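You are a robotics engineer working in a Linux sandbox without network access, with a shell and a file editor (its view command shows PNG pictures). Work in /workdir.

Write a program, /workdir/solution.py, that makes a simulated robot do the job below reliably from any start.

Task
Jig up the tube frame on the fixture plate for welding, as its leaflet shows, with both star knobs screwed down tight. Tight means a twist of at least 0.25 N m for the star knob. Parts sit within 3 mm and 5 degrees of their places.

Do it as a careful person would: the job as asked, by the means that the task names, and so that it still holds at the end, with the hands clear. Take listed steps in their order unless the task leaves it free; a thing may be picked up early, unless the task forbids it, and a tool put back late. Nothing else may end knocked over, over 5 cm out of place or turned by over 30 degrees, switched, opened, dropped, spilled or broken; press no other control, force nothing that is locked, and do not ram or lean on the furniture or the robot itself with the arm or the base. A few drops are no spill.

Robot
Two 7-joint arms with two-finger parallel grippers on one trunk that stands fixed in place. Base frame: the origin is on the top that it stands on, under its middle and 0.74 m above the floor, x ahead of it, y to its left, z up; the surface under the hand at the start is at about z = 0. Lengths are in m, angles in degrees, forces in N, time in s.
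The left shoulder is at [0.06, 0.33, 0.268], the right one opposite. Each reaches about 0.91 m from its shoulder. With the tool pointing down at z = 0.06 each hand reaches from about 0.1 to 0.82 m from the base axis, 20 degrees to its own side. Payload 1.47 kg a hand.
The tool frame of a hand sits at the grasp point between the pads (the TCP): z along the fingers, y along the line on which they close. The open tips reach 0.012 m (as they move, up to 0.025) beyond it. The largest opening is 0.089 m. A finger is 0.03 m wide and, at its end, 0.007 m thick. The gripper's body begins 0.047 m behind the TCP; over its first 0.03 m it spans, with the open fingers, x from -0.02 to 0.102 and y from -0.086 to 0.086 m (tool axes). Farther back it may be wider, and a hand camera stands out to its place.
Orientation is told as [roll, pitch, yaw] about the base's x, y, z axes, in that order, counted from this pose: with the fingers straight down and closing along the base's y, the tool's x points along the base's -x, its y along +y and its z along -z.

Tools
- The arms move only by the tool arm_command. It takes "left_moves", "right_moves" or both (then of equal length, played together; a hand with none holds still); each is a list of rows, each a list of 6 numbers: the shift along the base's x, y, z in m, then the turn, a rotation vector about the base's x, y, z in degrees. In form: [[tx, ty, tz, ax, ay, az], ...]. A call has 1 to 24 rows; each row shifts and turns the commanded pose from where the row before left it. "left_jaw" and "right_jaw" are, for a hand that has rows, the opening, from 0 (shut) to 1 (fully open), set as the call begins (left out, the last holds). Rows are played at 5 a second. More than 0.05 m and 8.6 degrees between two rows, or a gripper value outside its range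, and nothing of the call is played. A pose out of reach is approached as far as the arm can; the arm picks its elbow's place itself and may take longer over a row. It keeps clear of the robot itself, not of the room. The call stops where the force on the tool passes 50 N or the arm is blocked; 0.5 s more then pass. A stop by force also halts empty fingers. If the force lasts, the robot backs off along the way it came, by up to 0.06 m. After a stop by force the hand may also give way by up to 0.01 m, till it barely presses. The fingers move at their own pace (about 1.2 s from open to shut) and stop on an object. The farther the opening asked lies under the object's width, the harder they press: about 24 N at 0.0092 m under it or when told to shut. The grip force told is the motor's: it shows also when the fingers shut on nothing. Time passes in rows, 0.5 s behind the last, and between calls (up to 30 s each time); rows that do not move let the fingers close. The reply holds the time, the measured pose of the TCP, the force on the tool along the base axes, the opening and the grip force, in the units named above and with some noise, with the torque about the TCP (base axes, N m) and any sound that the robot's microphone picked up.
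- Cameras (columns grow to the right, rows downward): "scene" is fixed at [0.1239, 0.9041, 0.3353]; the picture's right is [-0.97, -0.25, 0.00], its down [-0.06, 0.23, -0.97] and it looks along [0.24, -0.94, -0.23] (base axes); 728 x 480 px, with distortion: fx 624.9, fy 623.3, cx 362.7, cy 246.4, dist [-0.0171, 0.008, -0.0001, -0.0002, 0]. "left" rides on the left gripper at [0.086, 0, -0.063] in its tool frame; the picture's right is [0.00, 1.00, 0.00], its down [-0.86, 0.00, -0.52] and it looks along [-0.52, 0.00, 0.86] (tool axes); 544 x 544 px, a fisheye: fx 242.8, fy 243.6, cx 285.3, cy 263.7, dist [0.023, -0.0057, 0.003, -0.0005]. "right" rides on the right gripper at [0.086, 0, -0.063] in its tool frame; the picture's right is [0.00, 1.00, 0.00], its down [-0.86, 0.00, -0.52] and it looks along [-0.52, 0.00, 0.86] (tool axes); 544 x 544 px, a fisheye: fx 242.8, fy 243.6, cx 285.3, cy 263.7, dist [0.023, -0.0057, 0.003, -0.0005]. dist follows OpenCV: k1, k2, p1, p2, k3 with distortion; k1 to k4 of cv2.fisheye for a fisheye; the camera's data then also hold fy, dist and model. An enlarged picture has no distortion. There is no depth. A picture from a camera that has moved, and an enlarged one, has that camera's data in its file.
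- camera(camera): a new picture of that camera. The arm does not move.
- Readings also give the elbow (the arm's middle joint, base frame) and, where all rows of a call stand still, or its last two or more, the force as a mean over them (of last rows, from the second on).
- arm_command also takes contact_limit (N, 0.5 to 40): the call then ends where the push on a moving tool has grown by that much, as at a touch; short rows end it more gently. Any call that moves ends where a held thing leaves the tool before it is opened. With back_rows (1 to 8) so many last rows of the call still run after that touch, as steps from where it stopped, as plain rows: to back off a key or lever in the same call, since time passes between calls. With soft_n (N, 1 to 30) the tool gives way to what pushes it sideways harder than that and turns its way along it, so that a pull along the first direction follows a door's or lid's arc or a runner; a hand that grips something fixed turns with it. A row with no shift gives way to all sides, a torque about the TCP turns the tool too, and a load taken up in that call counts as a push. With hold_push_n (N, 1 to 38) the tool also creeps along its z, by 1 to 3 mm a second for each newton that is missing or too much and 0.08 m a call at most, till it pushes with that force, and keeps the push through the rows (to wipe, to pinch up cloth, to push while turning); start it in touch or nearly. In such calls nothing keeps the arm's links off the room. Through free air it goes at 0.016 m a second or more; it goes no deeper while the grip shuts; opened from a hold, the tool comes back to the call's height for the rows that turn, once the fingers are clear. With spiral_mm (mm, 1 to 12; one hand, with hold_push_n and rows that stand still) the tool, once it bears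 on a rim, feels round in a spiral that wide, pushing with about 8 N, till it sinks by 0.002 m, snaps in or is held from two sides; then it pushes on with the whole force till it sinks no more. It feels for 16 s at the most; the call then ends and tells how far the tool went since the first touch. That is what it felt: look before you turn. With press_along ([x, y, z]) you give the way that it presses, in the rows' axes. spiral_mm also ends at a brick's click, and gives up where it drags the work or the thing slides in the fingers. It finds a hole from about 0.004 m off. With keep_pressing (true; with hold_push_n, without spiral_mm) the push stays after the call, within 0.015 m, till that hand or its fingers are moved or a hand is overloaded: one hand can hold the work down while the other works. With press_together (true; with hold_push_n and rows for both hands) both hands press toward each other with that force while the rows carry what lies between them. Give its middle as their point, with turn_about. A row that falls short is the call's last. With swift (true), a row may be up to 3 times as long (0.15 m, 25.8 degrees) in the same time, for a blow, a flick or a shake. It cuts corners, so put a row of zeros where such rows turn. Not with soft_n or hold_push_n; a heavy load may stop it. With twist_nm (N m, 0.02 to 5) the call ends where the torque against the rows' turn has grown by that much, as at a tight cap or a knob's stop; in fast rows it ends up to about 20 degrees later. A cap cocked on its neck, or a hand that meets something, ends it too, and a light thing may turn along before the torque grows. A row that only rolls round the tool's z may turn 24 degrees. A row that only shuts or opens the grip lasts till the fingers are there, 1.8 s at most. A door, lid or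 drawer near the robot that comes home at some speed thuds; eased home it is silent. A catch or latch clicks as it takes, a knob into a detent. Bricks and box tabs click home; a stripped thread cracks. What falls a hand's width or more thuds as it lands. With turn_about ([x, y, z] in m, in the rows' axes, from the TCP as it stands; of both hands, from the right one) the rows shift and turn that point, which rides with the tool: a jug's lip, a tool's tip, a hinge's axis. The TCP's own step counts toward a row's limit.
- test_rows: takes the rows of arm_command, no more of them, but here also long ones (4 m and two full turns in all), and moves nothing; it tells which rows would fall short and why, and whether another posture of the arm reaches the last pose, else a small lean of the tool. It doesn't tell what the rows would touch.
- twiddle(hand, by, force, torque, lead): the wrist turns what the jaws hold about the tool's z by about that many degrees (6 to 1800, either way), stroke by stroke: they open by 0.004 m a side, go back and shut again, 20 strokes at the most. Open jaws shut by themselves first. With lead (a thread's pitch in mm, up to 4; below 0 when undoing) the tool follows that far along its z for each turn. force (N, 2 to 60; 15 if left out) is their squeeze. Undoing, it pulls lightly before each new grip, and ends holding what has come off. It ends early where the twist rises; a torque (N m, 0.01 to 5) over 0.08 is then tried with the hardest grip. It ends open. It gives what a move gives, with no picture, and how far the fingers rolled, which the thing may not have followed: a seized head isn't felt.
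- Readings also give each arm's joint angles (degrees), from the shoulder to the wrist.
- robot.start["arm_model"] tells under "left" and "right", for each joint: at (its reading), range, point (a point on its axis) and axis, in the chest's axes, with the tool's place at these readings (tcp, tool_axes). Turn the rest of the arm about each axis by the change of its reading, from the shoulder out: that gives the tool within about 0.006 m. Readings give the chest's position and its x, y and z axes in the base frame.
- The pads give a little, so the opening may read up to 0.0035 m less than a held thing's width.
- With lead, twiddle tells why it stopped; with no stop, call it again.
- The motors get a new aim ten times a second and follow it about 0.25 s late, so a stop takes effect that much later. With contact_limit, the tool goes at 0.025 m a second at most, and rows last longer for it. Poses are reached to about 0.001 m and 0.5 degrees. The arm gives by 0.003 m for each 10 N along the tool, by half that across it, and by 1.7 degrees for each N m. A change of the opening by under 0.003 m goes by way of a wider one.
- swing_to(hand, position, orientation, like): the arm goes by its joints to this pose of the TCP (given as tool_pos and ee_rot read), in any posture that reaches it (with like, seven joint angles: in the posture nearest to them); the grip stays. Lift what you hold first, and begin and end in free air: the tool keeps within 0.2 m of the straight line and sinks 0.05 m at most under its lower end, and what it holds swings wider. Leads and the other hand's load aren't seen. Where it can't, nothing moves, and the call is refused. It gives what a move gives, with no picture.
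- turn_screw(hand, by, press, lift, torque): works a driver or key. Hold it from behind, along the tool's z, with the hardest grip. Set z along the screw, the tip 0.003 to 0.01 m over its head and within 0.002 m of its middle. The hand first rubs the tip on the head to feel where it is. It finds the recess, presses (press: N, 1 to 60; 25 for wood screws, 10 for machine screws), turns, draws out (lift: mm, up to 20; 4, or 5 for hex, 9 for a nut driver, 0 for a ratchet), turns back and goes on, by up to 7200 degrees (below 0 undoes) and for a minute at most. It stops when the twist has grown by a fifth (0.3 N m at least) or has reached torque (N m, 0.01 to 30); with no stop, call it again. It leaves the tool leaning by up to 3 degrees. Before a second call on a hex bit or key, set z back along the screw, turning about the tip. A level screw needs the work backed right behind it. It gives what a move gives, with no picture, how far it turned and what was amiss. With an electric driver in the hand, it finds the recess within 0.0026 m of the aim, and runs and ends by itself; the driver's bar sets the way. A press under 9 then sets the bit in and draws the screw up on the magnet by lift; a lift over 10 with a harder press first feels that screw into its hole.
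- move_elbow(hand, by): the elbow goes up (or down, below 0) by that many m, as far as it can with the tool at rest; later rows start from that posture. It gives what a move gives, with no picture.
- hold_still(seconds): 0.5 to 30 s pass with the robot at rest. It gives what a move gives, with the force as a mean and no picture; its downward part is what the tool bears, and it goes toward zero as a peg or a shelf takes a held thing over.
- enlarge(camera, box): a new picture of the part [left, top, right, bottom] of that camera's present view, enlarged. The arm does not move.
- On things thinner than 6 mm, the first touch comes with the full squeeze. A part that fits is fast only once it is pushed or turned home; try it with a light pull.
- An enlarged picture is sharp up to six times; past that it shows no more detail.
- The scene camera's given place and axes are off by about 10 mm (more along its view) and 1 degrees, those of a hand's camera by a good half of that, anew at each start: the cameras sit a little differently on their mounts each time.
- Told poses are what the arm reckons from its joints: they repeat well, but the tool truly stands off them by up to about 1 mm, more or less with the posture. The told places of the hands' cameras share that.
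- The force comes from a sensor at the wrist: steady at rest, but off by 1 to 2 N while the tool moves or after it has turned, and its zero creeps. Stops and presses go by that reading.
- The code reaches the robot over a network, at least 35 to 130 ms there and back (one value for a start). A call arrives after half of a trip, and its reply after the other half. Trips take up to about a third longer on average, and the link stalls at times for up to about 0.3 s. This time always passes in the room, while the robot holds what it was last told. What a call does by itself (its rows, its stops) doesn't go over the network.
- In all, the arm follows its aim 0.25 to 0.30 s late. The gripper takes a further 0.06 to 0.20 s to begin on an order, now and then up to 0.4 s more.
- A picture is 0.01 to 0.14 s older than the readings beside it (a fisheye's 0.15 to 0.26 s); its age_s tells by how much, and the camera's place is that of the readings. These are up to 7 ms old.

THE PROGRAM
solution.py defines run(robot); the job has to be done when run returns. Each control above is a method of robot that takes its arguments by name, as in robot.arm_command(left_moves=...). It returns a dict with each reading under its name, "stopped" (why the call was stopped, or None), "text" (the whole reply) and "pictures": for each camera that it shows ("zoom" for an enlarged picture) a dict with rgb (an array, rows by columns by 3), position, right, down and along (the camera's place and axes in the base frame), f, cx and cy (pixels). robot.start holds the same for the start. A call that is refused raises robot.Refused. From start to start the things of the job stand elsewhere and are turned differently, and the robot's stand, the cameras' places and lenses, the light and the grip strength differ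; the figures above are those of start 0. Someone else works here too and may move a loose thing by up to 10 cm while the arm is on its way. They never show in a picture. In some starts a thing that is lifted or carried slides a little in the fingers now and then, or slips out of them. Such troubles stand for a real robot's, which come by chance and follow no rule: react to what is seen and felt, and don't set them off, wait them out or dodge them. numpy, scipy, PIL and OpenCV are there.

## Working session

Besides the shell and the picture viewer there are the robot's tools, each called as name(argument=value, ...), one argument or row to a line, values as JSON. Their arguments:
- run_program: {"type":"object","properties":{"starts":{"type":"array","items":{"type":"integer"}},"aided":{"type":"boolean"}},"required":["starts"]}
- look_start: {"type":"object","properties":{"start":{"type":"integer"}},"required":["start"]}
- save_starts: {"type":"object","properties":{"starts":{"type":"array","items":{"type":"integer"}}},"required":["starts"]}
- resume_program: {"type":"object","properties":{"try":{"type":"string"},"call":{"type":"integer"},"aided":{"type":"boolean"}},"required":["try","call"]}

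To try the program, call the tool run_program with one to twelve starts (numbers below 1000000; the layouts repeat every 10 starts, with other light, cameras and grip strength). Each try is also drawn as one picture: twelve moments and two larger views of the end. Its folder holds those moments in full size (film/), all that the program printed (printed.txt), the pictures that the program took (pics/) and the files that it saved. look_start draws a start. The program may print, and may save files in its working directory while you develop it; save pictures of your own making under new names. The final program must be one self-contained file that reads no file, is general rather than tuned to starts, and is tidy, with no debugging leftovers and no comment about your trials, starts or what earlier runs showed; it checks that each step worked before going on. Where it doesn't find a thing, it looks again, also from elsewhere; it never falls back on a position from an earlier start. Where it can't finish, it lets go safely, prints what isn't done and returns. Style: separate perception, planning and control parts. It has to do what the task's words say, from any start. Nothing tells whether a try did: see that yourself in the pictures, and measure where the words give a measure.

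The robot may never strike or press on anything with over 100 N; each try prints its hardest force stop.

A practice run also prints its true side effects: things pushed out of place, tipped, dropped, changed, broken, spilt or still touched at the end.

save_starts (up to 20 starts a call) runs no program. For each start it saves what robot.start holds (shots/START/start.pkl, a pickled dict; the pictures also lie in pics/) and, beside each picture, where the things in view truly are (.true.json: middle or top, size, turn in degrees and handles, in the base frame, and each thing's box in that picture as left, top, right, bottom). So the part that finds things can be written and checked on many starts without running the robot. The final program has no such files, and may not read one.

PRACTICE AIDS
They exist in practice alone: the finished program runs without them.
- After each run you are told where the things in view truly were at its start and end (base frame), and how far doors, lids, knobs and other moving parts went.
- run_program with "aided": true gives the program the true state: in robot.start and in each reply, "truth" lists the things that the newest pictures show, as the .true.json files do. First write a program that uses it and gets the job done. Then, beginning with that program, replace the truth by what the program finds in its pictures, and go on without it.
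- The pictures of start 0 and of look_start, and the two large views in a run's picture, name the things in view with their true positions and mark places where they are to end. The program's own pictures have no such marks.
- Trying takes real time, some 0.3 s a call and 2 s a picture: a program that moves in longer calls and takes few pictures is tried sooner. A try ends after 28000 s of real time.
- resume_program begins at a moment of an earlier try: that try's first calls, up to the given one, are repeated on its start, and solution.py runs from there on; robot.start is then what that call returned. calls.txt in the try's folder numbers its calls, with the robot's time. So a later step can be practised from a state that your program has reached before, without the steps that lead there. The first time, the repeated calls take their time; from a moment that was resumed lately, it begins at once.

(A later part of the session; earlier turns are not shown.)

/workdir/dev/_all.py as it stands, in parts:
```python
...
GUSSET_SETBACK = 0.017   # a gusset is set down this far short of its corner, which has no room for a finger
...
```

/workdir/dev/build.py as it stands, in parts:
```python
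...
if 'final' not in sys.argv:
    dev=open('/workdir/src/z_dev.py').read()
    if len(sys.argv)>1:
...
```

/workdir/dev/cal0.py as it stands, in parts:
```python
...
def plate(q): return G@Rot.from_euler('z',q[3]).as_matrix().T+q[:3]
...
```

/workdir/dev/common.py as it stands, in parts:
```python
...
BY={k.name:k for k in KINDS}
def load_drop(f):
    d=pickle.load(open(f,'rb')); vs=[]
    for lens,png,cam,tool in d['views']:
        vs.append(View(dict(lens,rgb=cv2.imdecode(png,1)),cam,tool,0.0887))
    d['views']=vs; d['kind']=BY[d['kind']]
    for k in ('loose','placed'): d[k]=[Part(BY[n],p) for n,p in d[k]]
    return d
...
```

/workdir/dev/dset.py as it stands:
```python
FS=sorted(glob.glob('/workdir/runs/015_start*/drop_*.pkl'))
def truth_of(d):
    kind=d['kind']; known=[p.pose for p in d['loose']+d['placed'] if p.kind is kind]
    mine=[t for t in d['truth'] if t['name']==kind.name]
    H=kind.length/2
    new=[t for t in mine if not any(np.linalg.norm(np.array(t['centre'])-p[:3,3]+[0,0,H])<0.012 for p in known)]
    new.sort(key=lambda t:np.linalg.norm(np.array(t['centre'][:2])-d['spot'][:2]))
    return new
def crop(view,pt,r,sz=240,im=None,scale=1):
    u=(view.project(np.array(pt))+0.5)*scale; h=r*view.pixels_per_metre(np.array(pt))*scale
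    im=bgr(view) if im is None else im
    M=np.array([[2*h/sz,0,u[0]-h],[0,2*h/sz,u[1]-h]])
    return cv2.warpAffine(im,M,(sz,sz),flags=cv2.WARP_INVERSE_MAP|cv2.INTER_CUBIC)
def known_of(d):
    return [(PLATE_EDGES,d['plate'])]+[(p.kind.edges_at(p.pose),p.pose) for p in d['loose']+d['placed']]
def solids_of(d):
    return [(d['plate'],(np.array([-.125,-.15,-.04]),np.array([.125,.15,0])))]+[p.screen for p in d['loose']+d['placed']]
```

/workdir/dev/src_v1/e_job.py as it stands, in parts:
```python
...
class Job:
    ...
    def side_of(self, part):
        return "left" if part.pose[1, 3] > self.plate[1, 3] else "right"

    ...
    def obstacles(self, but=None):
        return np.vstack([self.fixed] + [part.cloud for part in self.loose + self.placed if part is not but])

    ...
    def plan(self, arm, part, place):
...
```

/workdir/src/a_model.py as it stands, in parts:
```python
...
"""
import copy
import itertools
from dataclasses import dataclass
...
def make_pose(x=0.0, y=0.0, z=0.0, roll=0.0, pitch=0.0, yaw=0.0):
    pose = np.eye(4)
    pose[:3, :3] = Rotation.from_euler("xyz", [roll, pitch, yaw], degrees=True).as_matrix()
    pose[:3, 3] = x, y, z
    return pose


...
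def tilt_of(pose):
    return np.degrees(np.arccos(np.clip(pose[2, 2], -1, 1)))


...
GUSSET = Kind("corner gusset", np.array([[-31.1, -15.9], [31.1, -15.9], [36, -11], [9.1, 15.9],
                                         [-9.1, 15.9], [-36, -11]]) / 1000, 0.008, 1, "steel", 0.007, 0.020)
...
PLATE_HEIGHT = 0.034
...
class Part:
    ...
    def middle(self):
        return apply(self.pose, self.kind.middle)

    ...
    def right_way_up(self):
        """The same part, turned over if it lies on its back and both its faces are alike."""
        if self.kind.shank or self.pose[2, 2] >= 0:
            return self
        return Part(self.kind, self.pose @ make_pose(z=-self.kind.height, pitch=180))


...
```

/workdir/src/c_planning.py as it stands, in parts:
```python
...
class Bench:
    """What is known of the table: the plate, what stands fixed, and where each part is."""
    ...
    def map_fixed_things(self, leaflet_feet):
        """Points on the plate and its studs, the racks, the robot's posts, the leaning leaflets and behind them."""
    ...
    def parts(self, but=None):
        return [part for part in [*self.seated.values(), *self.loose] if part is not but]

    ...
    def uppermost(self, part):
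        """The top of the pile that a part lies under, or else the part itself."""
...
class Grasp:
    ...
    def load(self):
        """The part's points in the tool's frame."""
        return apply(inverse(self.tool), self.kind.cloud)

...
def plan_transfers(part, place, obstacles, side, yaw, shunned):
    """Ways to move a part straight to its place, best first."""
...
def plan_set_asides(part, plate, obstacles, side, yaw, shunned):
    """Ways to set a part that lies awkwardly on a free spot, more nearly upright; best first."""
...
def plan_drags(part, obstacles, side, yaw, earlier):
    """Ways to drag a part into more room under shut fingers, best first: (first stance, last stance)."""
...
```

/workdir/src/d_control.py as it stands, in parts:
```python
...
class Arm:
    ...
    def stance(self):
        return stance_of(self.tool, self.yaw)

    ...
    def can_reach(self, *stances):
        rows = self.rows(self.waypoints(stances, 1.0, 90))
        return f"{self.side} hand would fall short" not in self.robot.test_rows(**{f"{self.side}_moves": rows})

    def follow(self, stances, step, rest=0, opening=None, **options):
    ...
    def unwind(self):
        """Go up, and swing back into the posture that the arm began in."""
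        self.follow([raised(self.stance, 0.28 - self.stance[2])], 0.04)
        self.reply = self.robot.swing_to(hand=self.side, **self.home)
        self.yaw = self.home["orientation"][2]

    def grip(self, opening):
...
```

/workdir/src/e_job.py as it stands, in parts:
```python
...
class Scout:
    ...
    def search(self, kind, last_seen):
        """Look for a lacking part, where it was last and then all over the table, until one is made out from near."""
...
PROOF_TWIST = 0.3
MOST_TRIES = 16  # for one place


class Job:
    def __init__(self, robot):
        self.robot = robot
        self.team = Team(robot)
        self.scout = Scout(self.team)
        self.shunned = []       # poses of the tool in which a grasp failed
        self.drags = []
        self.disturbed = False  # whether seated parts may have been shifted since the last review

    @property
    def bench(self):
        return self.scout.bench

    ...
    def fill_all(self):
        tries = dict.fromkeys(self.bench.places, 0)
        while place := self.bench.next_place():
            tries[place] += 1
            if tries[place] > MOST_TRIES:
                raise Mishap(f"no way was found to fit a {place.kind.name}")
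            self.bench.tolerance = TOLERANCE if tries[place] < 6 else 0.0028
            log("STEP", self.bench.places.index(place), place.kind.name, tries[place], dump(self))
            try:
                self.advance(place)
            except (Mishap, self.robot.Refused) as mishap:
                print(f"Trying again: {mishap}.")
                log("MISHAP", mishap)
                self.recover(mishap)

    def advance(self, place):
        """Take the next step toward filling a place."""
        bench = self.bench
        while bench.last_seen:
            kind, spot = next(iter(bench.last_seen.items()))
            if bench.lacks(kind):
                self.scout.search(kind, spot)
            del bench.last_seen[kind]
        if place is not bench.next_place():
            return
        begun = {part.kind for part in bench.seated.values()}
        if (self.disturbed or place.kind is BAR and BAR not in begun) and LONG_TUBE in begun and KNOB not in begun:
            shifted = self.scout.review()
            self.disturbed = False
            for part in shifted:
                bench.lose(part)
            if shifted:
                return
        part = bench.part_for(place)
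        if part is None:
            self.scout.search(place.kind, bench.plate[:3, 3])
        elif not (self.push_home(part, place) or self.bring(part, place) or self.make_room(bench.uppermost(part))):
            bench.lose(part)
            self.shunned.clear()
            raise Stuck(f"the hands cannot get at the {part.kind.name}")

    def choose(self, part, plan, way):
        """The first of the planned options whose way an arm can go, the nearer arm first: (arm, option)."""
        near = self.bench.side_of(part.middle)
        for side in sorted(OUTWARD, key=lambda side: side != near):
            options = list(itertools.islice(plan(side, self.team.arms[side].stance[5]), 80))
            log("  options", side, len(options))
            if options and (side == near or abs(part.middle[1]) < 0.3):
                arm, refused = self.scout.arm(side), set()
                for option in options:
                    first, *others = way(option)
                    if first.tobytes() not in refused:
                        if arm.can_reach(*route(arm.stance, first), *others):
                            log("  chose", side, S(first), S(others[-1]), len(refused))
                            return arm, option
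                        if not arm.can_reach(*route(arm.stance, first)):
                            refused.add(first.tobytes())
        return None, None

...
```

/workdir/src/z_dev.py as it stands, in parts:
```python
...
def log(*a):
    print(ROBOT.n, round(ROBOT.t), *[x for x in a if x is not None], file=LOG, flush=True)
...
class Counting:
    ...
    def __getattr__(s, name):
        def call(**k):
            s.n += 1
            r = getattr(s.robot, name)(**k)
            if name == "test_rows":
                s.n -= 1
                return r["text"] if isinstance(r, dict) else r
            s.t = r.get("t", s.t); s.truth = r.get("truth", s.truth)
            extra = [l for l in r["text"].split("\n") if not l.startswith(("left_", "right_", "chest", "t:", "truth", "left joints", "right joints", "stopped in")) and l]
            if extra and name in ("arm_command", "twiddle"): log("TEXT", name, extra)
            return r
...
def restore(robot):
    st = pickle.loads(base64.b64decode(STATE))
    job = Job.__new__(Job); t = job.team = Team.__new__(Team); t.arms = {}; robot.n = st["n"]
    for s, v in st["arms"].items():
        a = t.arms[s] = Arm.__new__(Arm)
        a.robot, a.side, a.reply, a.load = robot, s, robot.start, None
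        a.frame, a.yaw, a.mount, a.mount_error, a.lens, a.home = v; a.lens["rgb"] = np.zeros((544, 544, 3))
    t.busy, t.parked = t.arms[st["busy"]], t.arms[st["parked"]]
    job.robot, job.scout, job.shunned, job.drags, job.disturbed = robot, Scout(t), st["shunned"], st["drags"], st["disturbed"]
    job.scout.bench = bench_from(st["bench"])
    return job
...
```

```bash
cd /workdir && python3 - <<'E'
s=open('src/z_dev.py').read()
s=s.replace('''            if name == "test_rows":
                s.n -= 1
                return r["text"] if isinstance(r, dict) else r
''','')
open('src/z_dev.py','w').write(s)
s=open('src/d_control.py').read()
s=s.replace('''        return f"{self.side} hand would fall short" not in self.robot.test_rows(**{f"{self.side}_moves": rows})
''','''        try:
            return "would fall short" not in self.robot.test_rows(**{f"{self.side}_moves": rows})["text"]
        except self.robot.Refused:
            return False
''')
s=s.replace('''        self.reply = self.robot.swing_to(hand=self.side, **self.home)
        self.yaw = self.home["orientation"][2]
''','''        with contextlib.suppress(self.robot.Refused):
            self.reply = self.robot.swing_to(hand=self.side, **self.home)
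            self.yaw = self.home["orientation"][2]
''')
open('src/d_control.py','w').write(s)
s=open('src/a_model.py').read()
s=s.replace('import copy\n','import contextlib\nimport copy\n')
open('src/a_model.py','w').write(s)
s=open('src/e_job.py').read()
s=s.replace('''        for side in sorted(OUTWARD, key=lambda side: side != near):
            options = list(itertools.islice(plan(side, self.team.arms[side].stance[5]), 80))
            log("  options", side, len(options))
            if options and (side == near or abs(part.middle[1]) < 0.3):
''','''        for side in [near] + [side for side in OUTWARD if side != near and abs(part.middle[1]) < 0.3]:
            options = list(itertools.islice(plan(side, self.team.arms[side].stance[5]), 80))
            log("  options", side, len(options))
            if options:
''')
s=s.replace('''            self.scout.search(place.kind, bench.plate[:3, 3])
''','''            self.sweeps += 1
            self.scout.search(place.kind, bench.plate[:3, 3])
''').replace('''        self.drags = []
''','''        self.drags = []
        self.sweeps = 0         # of the whole table, for parts that were not found where they were last
''').replace('if tries[place] > MOST_TRIES:','if tries[place] > MOST_TRIES or self.sweeps > MOST_SWEEPS:').replace('MOST_TRIES = 16  # for one place\n','MOST_TRIES = 16  # for one place\nMOST_SWEEPS = 3\n')
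open('src/e_job.py','w').write(s)
s=open('src/z_dev.py').read()
s=s.replace('    job.scout.bench = bench_from','    job.sweeps = 0; job.scout.bench = bench_from')
open('src/z_dev.py','w').write(s)
E
grep -rh "fall short" runs/*/printed.txt runs/*/log.txt 2>/dev/null | cut -c1-330 | sort | uniq -c | sort -rn | head -5; grep -n "in self\|__contains__\|test_rows" dev/*.py | grep -v _all | cut -c1-160 | head
cat > dev/t14.py <<'E'
exec(open('/workdir/dev/common.py').read()); exec(open('/workdir/dev/dset.py').read())
def S(s): return np.round(np.r_[s[:3]*1e3,s[3:]]).astype(int).tolist()
for i in map(int,sys.argv[1:]):
    d=load_drop(FS[i]); t=truth_of(d); kind=d['kind']
    st=pickle.load(open(os.path.dirname(FS[i])+'/state_00.pkl','rb')); dz=make_pose(z=PLATE_HEIGHT-d['plate'][2,3])
    b=Bench(dz@d['plate']); b.loose=[Part(BY[n],dz@p) for n,p in st['loose']]; b.map_fixed_things(d['feet'])
    b.loose=[Part(p.kind,dz@p.pose) for p in d['loose']+d['placed']]
    fits=pickle.load(open(f'/tmp/fit_{i}.pkl','rb'))
    ps=[Part(kind,dz@p).right_way_up() for p,s,w in fits]
    part=min(ps,key=lambda p:np.linalg.norm(p.middle-t[0]['centre'])) if t else ps[0]
    b.loose.append(part); side=b.side_of(part.middle); ob=b.obstacles(part)
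    place=[p for p in b.places if p.kind is kind][0]
    if kind is GUSSET: place=Part(kind,place.pose@make_pose(y=-GUSSET_SETBACK))
    ob2=np.vstack([b.fixed]+[p.cloud for p in b.parts(part) if np.linalg.norm(p.middle-place.middle)>0.01])
    t0=time.time(); A=plan_transfers(part,place,ob2,side,0,[]); t1=time.time()
    B=[] if A else list(itertools.islice(plan_set_asides(part,b.plate,ob,side,0,[]),80)); t2=time.time()
    C=[] if A or B else list(itertools.islice(plan_drags(part,ob,side,0,[]),80)); t3=time.time()
    best=('direct',S(A[0].take)) if A else ('aside',S(B[0].take),S(B[0].put),len(B)) if B else ('drag',S(C[0][0]),S(C[0][1]-C[0][0])[:2]) if C else 'NONE'
    print(i,kind.name[-4:],round(tilt_of(part.pose)),np.round(part.middle*1e3).astype(int).tolist(),'UNDER' if b.uppermost(part) is not part else '',best,round(t1-t0),round(t2-t1),round(t3-t2),flush=True)
E
export OMP_NUM_THREADS=1 OPENBLAS_NUM_THREADS=1
(python3 dev/t14.py 0 11 12 14 16 17 18 20 21 22 23 24 26 27 28 30 31 33 37 39 41 > dev/o1.txt 2>&1 &  python3 dev/t14.py 43 44 45 51 52 53 54 55 56 59 60 61 63 65 67 68 72 73 74 77 81 82 83 > dev/o2.txt 2>&1; wait); cat dev/o1.txt dev/o2.txt | tr -d ",'()"
```

```text
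      1 {'stopped': None, 'text': 'left hand would fall short: row 1 (row 1: joint 2, 7 at its end (1 is at the shoulder); short by 0.001 m and 8.0 degrees; another posture of the arm reaches the last pose)', 'left hand would fall short': 'row 1 (row 1: joint 2, 7 at its end (1 is at the shoulder); short by 0.001 m and 8.0 degrees; anot
      1 {'stopped': None, 'text': "right hand would fall short: row 2 (row 2: the arm would meet the robot's body; short by 0.15 m and 0.0 degrees; no clear posture reaches the last pose from here; it does with the tool turned by [-15.0, 0.0, 0.0] degrees about the base axes)", 'right hand would fall short': "row 2 (row 2: the arm would
      1 {'stopped': None, 'text': "right hand would fall short: row 1, 2 (row 1: the arm would meet the robot's body; short by 0.034 m and 11.0 degrees; no clear posture reaches the last pose from here)", 'right hand would fall short': "row 1, 2 (row 1: the arm would meet the robot's body; short by 0.034 m and 11.0 degrees; no clear pos
0  pin 133 [314 -184 33]  aside [324 -182 47 -16 4 -148] [136 -166 30 0 50 -160] 80 0 13 0
11 tube 89 [313 99 44]  aside [313 99 72 1 0 -39] [100 147 31 -54 0 60] 16 1 13 0
12 tube 89 [300 282 9]  aside [299 281 37 1 0 -26] [280 264 31 -54 0 120] 32 0 8 0
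14 sset 89 [323 -154 17]  aside [323 -153 66 -1 0 -18] [151 -135 52 42 0 20] 80 0 7 0
16  bar 14 [379 -176 30]  direct [379 -181 50 4 13 -70] 1 0 0
17 knob 180 [483 88 9]  drag [483 88 43 0 0 0] [15 0] 0 6 12
18 sher 1 [324 45 36] UNDER direct [324 44 59 0 -1 73] 0 0 0
20 knob 20 [391 96 66]  direct [390 102 84 -7 19 87] 0 0 0
21 knob 20 [391 96 67]  direct [390 103 85 -7 19 87] 0 0 0
22  pin 0 [323 118 56]  direct [323 118 83 0 0 -3] 0 0 0
23  pin 89 [257 -176 36]  aside [279 -172 53 10 49 23] [144 -130 44 0 -40 20] 80 0 19 0
24  pin 0 [257 -172 46]  direct [256 -172 73 0 0 5] 0 0 0
26 tube 89 [276 314 10]  aside [276 314 38 1 0 0] [117 176 31 -54 0 90] 6 0 9 0
27 sset 27 [328 -156 10]  drag [328 -156 41 0 0 5] [145 0] 0 0 11
28 sset 21 [328 -153 9]  drag [328 -153 40 0 0 5] [150 0] 0 0 8
30  bar 1 [386 -125 40]  direct [386 -125 61 0 0 -112] 0 0 0
31 knob 180 [432 99 44]  aside [426 98 62 0 -30 -2] [398 295 25 0 60 0] 80 0 15 0
33  pin 1 [250 -51 56]  direct [249 -51 82 0 -1 -4] 0 0 0
37 tube 90 [323 205 10]  drag [323 205 44 0 0 30] [-130 75] 0 0 7
39 sset 0 [373 -99 38]  direct [373 -99 59 0 0 -24] 0 0 0
41  bar 82 [319 -179 35]  aside [319 -186 62 8 12 -55] [102 -172 34 42 0 -70] 12 0 4 0
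43 sher 1 [371 -167 6]  direct [371 -166 29 0 -1 -90] 0 0 0
44 sher 28 [324 -173 11]  drag [324 -173 42 0 0 -85] [101 -27] 0 0 18
45 knob 2 [375 242 10]  direct [376 242 29 0 -2 90] 0 0 0
51 sher 2 [359 26 35]  direct [358 26 58 0 -2 -10] 0 0 0
52 sher 3 [330 -176 13]  direct [331 -175 36 -3 2 18] 0 0 0
53 knob 178 [518 120 9]  aside [523 121 27 1 -28 178] [472 232 25 0 60 120] 6 0 10 0
54 knob 5 [375 68 74]  direct [373 67 93 -1 -5 12] 0 0 0
55  pin 91 [301 67 47]  aside [296 88 63 1 51 102] [160 77 44 0 -40 90] 80 0 15 0
56  pin 89 [296 -149 12]  drag [296 -149 49 0 0 5] [-145 0] 0 4 14
59  pin 92 [254 -170 36]  aside [255 -158 59 -6 -32 -81] [128 -168 33 0 60 -70] 69 0 16 0
60  pin 89 [297 -151 12]  drag [297 -151 48 0 0 5] [-15 0] 0 3 3
61 tube 1 [276 104 44]  direct [275 104 62 -1 0 45] 0 0 0
63 tube 89 [247 292 10]  aside [247 292 38 1 0 -1] [117 174 31 -54 0 90] 9 0 7 0
65 sset 1 [343 -103 38]  direct [343 -103 59 1 1 -126] 0 0 0
67  bar 14 [433 -142 39]  direct [432 -130 63 1 14 -86] 0 0 0
68 knob 1 [349 112 44]  direct [350 113 63 0 1 103] 0 0 0
72  pin 89 [245 -61 46]  aside [246 -83 64 -4 49 -93] [154 -68 44 0 -40 -70] 80 0 14 0
73  pin 115 [343 -179 25]  aside [344 -178 43 -5 5 -37] [134 -179 29 0 -20 -40] 80 0 11 0
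74  pin 68 [248 -154 39]  aside [249 -140 62 2 -18 -96] [165 -159 45 0 50 -70] 80 0 10 0
77 tube 90 [366 103 43]  aside [366 103 72 0 0 9] [117 136 31 54 0 270] 2 0 8 0
81  bar 13 [436 -200 25]  direct [436 -205 45 0 13 -89] 0 0 0
82 sher 11 [346 -37 39]  direct [350 -37 61 -2 11 -15] 0 0 0
83 knob 61 [395 130 54]  direct [393 146 63 -11 60 89] 0 0 0
```

```bash
cd /workdir && ls && ls src dev && wc -l src/* && cat dev/build.py && cat dev/lg.sh
```

```text
dev
pics
runs
shots
solution.py
src
start0
dev:
_all.py
a.png
b.png
build.py
cal0.py
common.py
drops.py
dset.py
errs5.pkl
finder.py
leaf.png
lg.sh
meas.py
meas2.py
mini.py
o1.txt
o2.txt
sheet.py
sheet_left.png
sheet_right.png
sheet_scene.png
src_v1
t1.py
t10.py
t11.py
t12.py
t13.py
t14.py
t2.py
t3.py
t4.py
t5.py
t6.py
t7.py
t8.py
t9.py
tile.py
x5.npy
x_drag.py

src:
a_model.py
b_perception.py
c_planning.py
d_control.py
e_job.py
z_dev.py
   325 src/a_model.py
   533 src/b_perception.py
   460 src/c_planning.py
   173 src/d_control.py
   487 src/e_job.py
    68 src/z_dev.py
  2046 total
import sys,glob,base64,pickle
src=''.join(open(f).read() for f in sorted(glob.glob('/workdir/src/[a-y]_*.py')))
if 'final' not in sys.argv:
    dev=open('/workdir/src/z_dev.py').read()
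    if len(sys.argv)>1:
        b=open(sys.argv[1],'rb').read(); dev=dev.replace('STATE = None','STATE = %r'%base64.b64encode(b).decode()); print('resume at call',pickle.loads(b)['n'])
    src+=dev
    for f in sys.argv[2:]: src+=open(f).read()
compile(src,'solution.py','exec'); open('/workdir/solution.py','w').write(src)
#!/bin/bash
# lg.sh run pattern
grep -v 'TEXT arm_command \["' runs/$1/log.txt | sed 's/sup 1.00 weak 1.00 sides 1.00/OK/; s/ sides 1.00//; s/views /v/; s/, /,/g; s/\([0-9]\.[0-9][0-9][0-9][0-9]\)[0-9]*/\1/g' | grep -E "${2:-.}" | cut -c1-${3:-140}
```

```bash
cd /workdir && cat src/a_model.py
```

```text
"""Jig up the tube frame on the fixture plate, in the order of its leaflet.

Lengths are in metres and angles in degrees. A "pose" is a 4 x 4 matrix; a hand's
"stance" is [x, y, z, roll, pitch, yaw] with the yaw counted on past a full turn.
"""
import contextlib
import copy
import itertools
from dataclasses import dataclass

import cv2
import numpy as np
from scipy.ndimage import minimum_filter1d
from scipy.optimize import least_squares
from scipy.spatial import cKDTree
from scipy.spatial.transform import Rotation

# ======================================================================================
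# Geometry
# ======================================================================================

FINGERS_DOWN = np.diag([-1.0, 1.0, -1.0, 1.0])


def make_pose(x=0.0, y=0.0, z=0.0, roll=0.0, pitch=0.0, yaw=0.0):
    pose = np.eye(4)
    pose[:3, :3] = Rotation.from_euler("xyz", [roll, pitch, yaw], degrees=True).as_matrix()
    pose[:3, 3] = x, y, z
    return pose


def small_pose(step):
    """The pose of a shift (m) and a rotation vector (rad)."""
    pose = np.eye(4)
    pose[:3, :3] = cv2.Rodrigues(np.asarray(step[3:6], float))[0]
    pose[:3, 3] = step[:3]
    return pose


def apply(pose, points):
    return np.asarray(points) @ pose[:3, :3].T + pose[:3, 3]


def inverse(pose):
    return np.linalg.inv(pose)


def wrap(angle, period=360.0):
    return (angle + period / 2) % period - period / 2


def yaw_of(pose):
    return np.degrees(np.arctan2(pose[1, 0], pose[0, 0]))


def tilt_of(pose):
    return np.degrees(np.arccos(np.clip(pose[2, 2], -1, 1)))


def tool_pose(stance):
    return make_pose(*stance) @ FINGERS_DOWN


def stance_of(pose, near_yaw):
    angles = Rotation.from_matrix((pose @ FINGERS_DOWN)[:3, :3]).as_euler("xyz", degrees=True)
    angles[2] = near_yaw + wrap(angles[2] - near_yaw)
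    return np.r_[pose[:3, 3], angles]


def raised(stance, by):
    return stance + np.r_[0, 0, by, 0, 0, 0]


def backed(stance, by):
    """The stance moved as steeply upward as the faces of its pads allow."""
    closing = tool_pose(stance)[:3, 1]
    way = np.array([0, 0, 1]) - closing[2] * closing
    return stance + np.r_[by * way / np.linalg.norm(way), 0, 0, 0]


def corners(boxes):
    """The eight corners of each box (low corner, high corner)."""
    return np.array([list(itertools.product(*zip(low, high))) for low, high in boxes])


def circle(radius, count=32):
    angles = np.arange(count) * 2 * np.pi / count
    return radius * np.c_[np.cos(angles), np.sin(angles)]


def rectangle(length, width):
    return np.array([[-1, -1], [1, -1], [1, 1], [-1, 1]]) * [length / 2, width / 2]


def walk_outline(outline, spacing):
    """Points along an anticlockwise outline, with the outward normal and the side's number there.

    An outline of many corners counts as having four sides.
    """
    points, normals, sides = [], [], []
    for side, (a, b) in enumerate(zip(outline, np.roll(outline, -1, axis=0))):
        length = np.linalg.norm(b - a)
        count = max(1, round(length / spacing))
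        points += [a + (b - a) * (k + 0.5) / count for k in range(count)]
        normals += [(b - a)[::-1] * [1, -1] / length] * count
        sides += [side if len(outline) < 8 else 4 * side // len(outline)] * count
    return np.array(points), np.array(normals), np.array(sides)


def cover(outline, z, spacing=0.003):
    """Points that cover a level outline and its inside."""
    steps = [np.arange(low, high, spacing) for low, high in zip(outline.min(0), outline.max(0))]
    inside = [spot for spot in itertools.product(*steps) if cv2.pointPolygonTest(np.float32(outline), spot, False) > 0]
    spots = np.vstack([outline, walk_outline(outline, spacing)[0], *inside])
    return np.c_[spots, np.full(len(spots), z)]


# A sample of an edge: the two faces that meet there, and the side of the model that it belongs to.
# A side of -1 may help a fit but need not be found. A smooth edge shows only as a silhouette.
EDGE = np.dtype([("point", float, 3), ("tangent", float, 3), ("faces", float, (2, 3)), ("side", int), ("smooth", bool)])


def rim(outline, z, spacing, slopes, first_side=0, one_side=False):
    """Edge samples of a level outline, between faces of two slopes (0: a top, 180: a bottom)."""
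    points, normals, sides = walk_outline(outline, spacing)
    edges = np.zeros(len(points), EDGE)
    edges["point"][:, :2], edges["point"][:, 2] = points, z
    edges["tangent"][:, :2] = normals[:, ::-1] * [-1, 1]
    edges["faces"][..., :2] = normals[:, None] * np.sin(np.radians(slopes))[:, None]
    edges["faces"][..., 2] = np.cos(np.radians(slopes))
    edges["side"] = first_side + (0 if one_side else sides)
    return edges


def uprights(outline, top, bottom, first_side):
    """Edge samples down the corners of an outline; those of a round one are smooth."""
    normals, heights = walk_outline(outline, 1.0)[1], np.arange(bottom + 0.001, top, 0.002)
    edges = np.zeros((len(heights), len(outline)), EDGE)
    edges["point"][..., :2], edges["point"][..., 2] = outline, heights[:, None]
    edges["tangent"][..., 2] = 1
    edges["faces"][..., :2] = np.stack([normals, np.roll(normals, 1, axis=0)], 1)
    edges["smooth"] = len(outline) >= 8
    edges["side"] = first_side + (0 if len(outline) >= 8 else np.arange(len(outline)))
    return edges.ravel()


# ======================================================================================
# The kit: its parts, and their places as the leaflet shows them
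# ======================================================================================


@dataclass(eq=False)
class Kind:
    """A kind of part. Its origin is the middle of its top face; jaws close along its y."""
    name: str
    outline: np.ndarray      # of the body, seen from above
    height: float            # of the body
    turns: int               # how many turns about z look alike; 0 for a round part
    colour: str
    grip_depth: float        # how far below its top the finger tips take it
    entry: float             # how far above its place it may first touch the jig
    bore: np.ndarray = None  # outline of the hole in its top face
    face: np.ndarray = None  # the outline that stands out on top, if not the body's
    chamfer: float = 0.0     # from that face down to the body's outline
    shank: float = 0.0       # length of the round shank under the body
    shank_radius: float = 0.0

    def __post_init__(self):
        self.radius = np.linalg.norm(self.outline, axis=1).max()
        self.width = np.ptp(self.outline[:, 1])
        self.length = self.height + self.shank
        self.middle = np.array([0, 0, -self.length / 2])
        self.span = np.hypot(self.radius, self.length / 2)
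        self.is_long = self.radius > 0.05
        self.face = self.outline if self.face is None else self.face
        layers = [cover(self.outline, z) for z in np.linspace(0, -self.height, 2 + int(self.height / 0.01))]
        layers += [cover(circle(self.shank_radius, 12), -self.length)] if self.shank else []
        self.cloud = np.vstack(layers)
        points, normals, _ = walk_outline(self.outline, self.radius / 4)
        self.core = np.c_[points - min(0.003 + self.chamfer, self.width / 8) * normals, np.full(len(points), -self.height / 2)]
        self.edges = np.concatenate(list(self.trace_edges()))

    def trace_edges(self):
        spacing, face_below = 0.004 if self.is_long else 0.002, self.outline if self.shank else self.face
        yield rim(self.face, 0, spacing, (0, 0 if self.chamfer else 90))
        yield rim(face_below, -self.height, spacing, (90, 180), 10)
        yield uprights(self.outline, -self.chamfer, -self.height, 20)
        if self.chamfer:
            yield rim(circle(self.radius - self.chamfer), -0.0003, spacing, (0, 45), 29, True)
            yield rim(self.outline, -self.chamfer, spacing, (45, 90), 30, True)
        if self.bore is not None:
            yield rim(self.bore, 0, spacing, (0, 0), 31, True)
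            yield rim(circle(0.005, 20) if self.shank else self.bore, -self.length, spacing, (180, 180), 32, True)
        if self.shank > 0.01:
            yield rim(circle(self.shank_radius - 0.001, 20), -self.length, spacing, (90, 180), 33, True)
            yield uprights(circle(self.shank_radius), -self.height - 0.003, -self.length, 34)
        elif self.shank:
            yield rim(circle(self.shank_radius), -self.length, spacing, (130, 180), 35)

    def edges_at(self, pose):
        """Its edges as they count in this pose: marks on top and the outline from above must be found."""
        up, edges = pose[2, :3], self.edges.copy()
        low, high = np.sort(edges["faces"] @ up).T
        needed = np.where(edges["smooth"], np.abs(high) < 0.6, (high > 0.45) & ((low < 0.45) | (low == high)))
        edges["side"][~needed] = -1
        return edges[(np.abs(edges["tangent"] @ up) < 0.8) & (high > -0.7)]


def mitred(length):
    half = length / 2
    return np.array([[-half, -0.01], [half, -0.01], [half - 0.02, 0.01], [0.02 - half, 0.01]])


def star(radius):
    """A seven-lobed outline with one tip on its y axis."""
    return circle(radius, 28)[:, ::-1] * [-1, 1] * np.tile([1, 0.903, 0.805, 0.903], 7)[:, None]


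PIN = Kind("stop pin", circle(0.0125), 0.0273, 0, "steel", 0.021, 0.018,
           face=circle(0.008), chamfer=0.0025, shank=0.018, shank_radius=0.0078)
LONG_TUBE = Kind("long tube", mitred(0.223), 0.020, 1, "steel", 0.017, 0.025)
SHORT_TUBE = Kind("short tube", mitred(0.173), 0.020, 1, "steel", 0.017, 0.025)
GUSSET = Kind("corner gusset", np.array([[-31.1, -15.9], [31.1, -15.9], [36, -11], [9.1, 15.9],
                                         [-9.1, 15.9], [-36, -11]]) / 1000, 0.008, 1, "steel", 0.007, 0.020)
BAR = Kind("clamp bar", rectangle(0.172, 0.025), 0.012, 2, "red", 0.010, 0.025, bore=circle(0.0055, 20))
WASHER = Kind("clamp washer", circle(0.012), 0.004, 0, "steel", 0.004, 0.013,
              bore=circle(0.006, 20), face=circle(0.0115))
KNOB = Kind("star knob", star(0.02), 0.016, 7, "black", 0.015, 0.009,
            bore=star(0.00595), face=star(0.0195), shank=0.004, shank_radius=0.012)
KINDS = (PIN, LONG_TUBE, SHORT_TUBE, GUSSET, BAR, WASHER, KNOB)
TUBES = (LONG_TUBE, SHORT_TUBE)

# The plate's origin is the middle of its top face; its y runs through both studs.
PLATE_OUTLINE = rectangle(0.25, 0.30)
PLATE_HEIGHT = 0.034
HOLES = np.array([[x, y, 0] for x in np.linspace(-0.1, 0.1, 5) for y in np.linspace(-0.125, 0.125, 6)])
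HOLE_RADIUS = 0.008
RINGS = np.array([[0, 0.125], [0.1, 0.075], [-0.1, 0.075], [0.1, -0.075], [-0.1, -0.075], [0, -0.125]])
RING_RADIUS = 0.015
STUDS = np.array([[0, 0.05], [0, -0.05]])
STUD_HEIGHT = 0.045
PLATE_BOX = (np.r_[PLATE_OUTLINE[0], -PLATE_HEIGHT], np.r_[PLATE_OUTLINE[2], 0])
STUD_BOX = (np.array([-0.006, -0.006, 0]), np.array([0.006, 0.006, STUD_HEIGHT]))
THREAD_PITCH_MM = 1.5
PLATE_EDGES = np.concatenate([rim(circle(HOLE_RADIUS, 16) + hole[:2], 0, 1, (0, 0), one_side=True) for hole in HOLES]
                             + [rim(circle(RING_RADIUS) + ring, 0, 1, (0, 0), one_side=True) for ring in RINGS])


# The boards of the racks: the kinds that they bear, how far they reach beyond these along and across, their height.
RACK_BOARDS = (((PIN,), 0.030, 0.028, 0.024), ((WASHER,), 0.042, 0.006, 0.012),
               ((GUSSET,), 0.019, 0.012, 0.012), ((GUSSET, WASHER), 0.036, 0.030, 0.004))
RACK_FLOORS = {PIN: 0.024, GUSSET: 0.012, WASHER: 0.012}


@dataclass(eq=False)
class Part:
    kind: Kind
    pose: np.ndarray

    @property
    def cloud(self):
        return apply(self.pose, self.kind.cloud)

    @property
    def middle(self):
        return apply(self.pose, self.kind.middle)

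    @property
    def screen(self):
        """A box just inside its body."""
        outline = self.kind.outline
        return self.pose, (np.r_[outline.min(0), -self.kind.height] + 0.0013, np.r_[outline.max(0), 0] - 0.0013)

    def holds(self, point, margin=0.004):
        return np.linalg.norm(self.cloud - point, axis=1).min() < margin

    def right_way_up(self):
        """The same part, turned over if it lies on its back and both its faces are alike."""
        if self.kind.shank or self.pose[2, 2] >= 0:
            return self
        return Part(self.kind, self.pose @ make_pose(z=-self.kind.height, pitch=180))


def leaflet_places():
    """Every part at its place in the plate's frame, in the leaflet's order."""
    ends = (make_pose(), make_pose(yaw=180))
    corner = make_pose(0.0675, -0.0925, GUSSET.height, yaw=-135)
    on_studs = ((BAR, 0.032), (WASHER, 0.036), (KNOB, 0.056))
    return ([Part(PIN, make_pose(*ring, PIN.height)) for ring in RINGS]
            + [Part(LONG_TUBE, end @ make_pose(-0.0775, 0, LONG_TUBE.height, yaw=-90)) for end in ends]
            + [Part(SHORT_TUBE, end @ make_pose(0, -0.1025, SHORT_TUBE.height)) for end in ends]
            + [Part(GUSSET, end @ corner @ make_pose(y=-0.0249)) for end in ends]
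            + [Part(kind, make_pose(*stud, z)) for kind, z in on_studs for stud in STUDS])


# ======================================================================================
# The robot's hand
# ======================================================================================

FULL_OPENING = 0.0887


def finger_reach(opening):
    """How far the finger tips stand beyond the TCP; the fingers swing on links."""
    return np.sqrt(0.055 ** 2 - (opening / 2 - 0.009) ** 2) - 0.030


def hand_boxes(opening):
    """The gripper as boxes (low corner, high corner) in its tool frame."""
    tip, pad = finger_reach(opening), opening / 2
    finger = [((-0.0155, pad, tip - 0.043), (0.0155, pad + 0.007, tip)),
              ((-0.008, pad + 0.007, tip - 0.043), (0.008, pad + 0.013, tip - 0.008)),
              ((-0.015, pad, tip - 0.055), (0.015, pad + 0.020, tip - 0.043)),
              ((-0.015, pad, tip - 0.070), (0.015, pad + 0.034, tip - 0.055)),
              ((-0.015, 0.0, -0.090), (0.015, pad + 0.047, tip - 0.070))]
    mirrored = [((a[0], -b[1], a[2]), (b[0], -a[1], b[2])) for a, b in finger]
    body = [((-0.028, -0.052, -0.150), (0.028, 0.052, -0.047))]
    return np.array(finger + mirrored + body)


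CAMERA_PLACE = (0.086, 0.0, -0.063)
CAMERA_AND_WRIST = np.array([((0.060, -0.020, -0.110), (0.105, 0.020, -0.047)),
                             ((-0.060, -0.020, -0.150), (-0.028, 0.020, -0.075)),
                             ((-0.045, -0.045, -0.330), (0.045, 0.045, -0.150))])
HAND_CORNERS = corners([*hand_boxes(0.02), *hand_boxes(FULL_OPENING), *CAMERA_AND_WRIST]).reshape(-1, 3)
```

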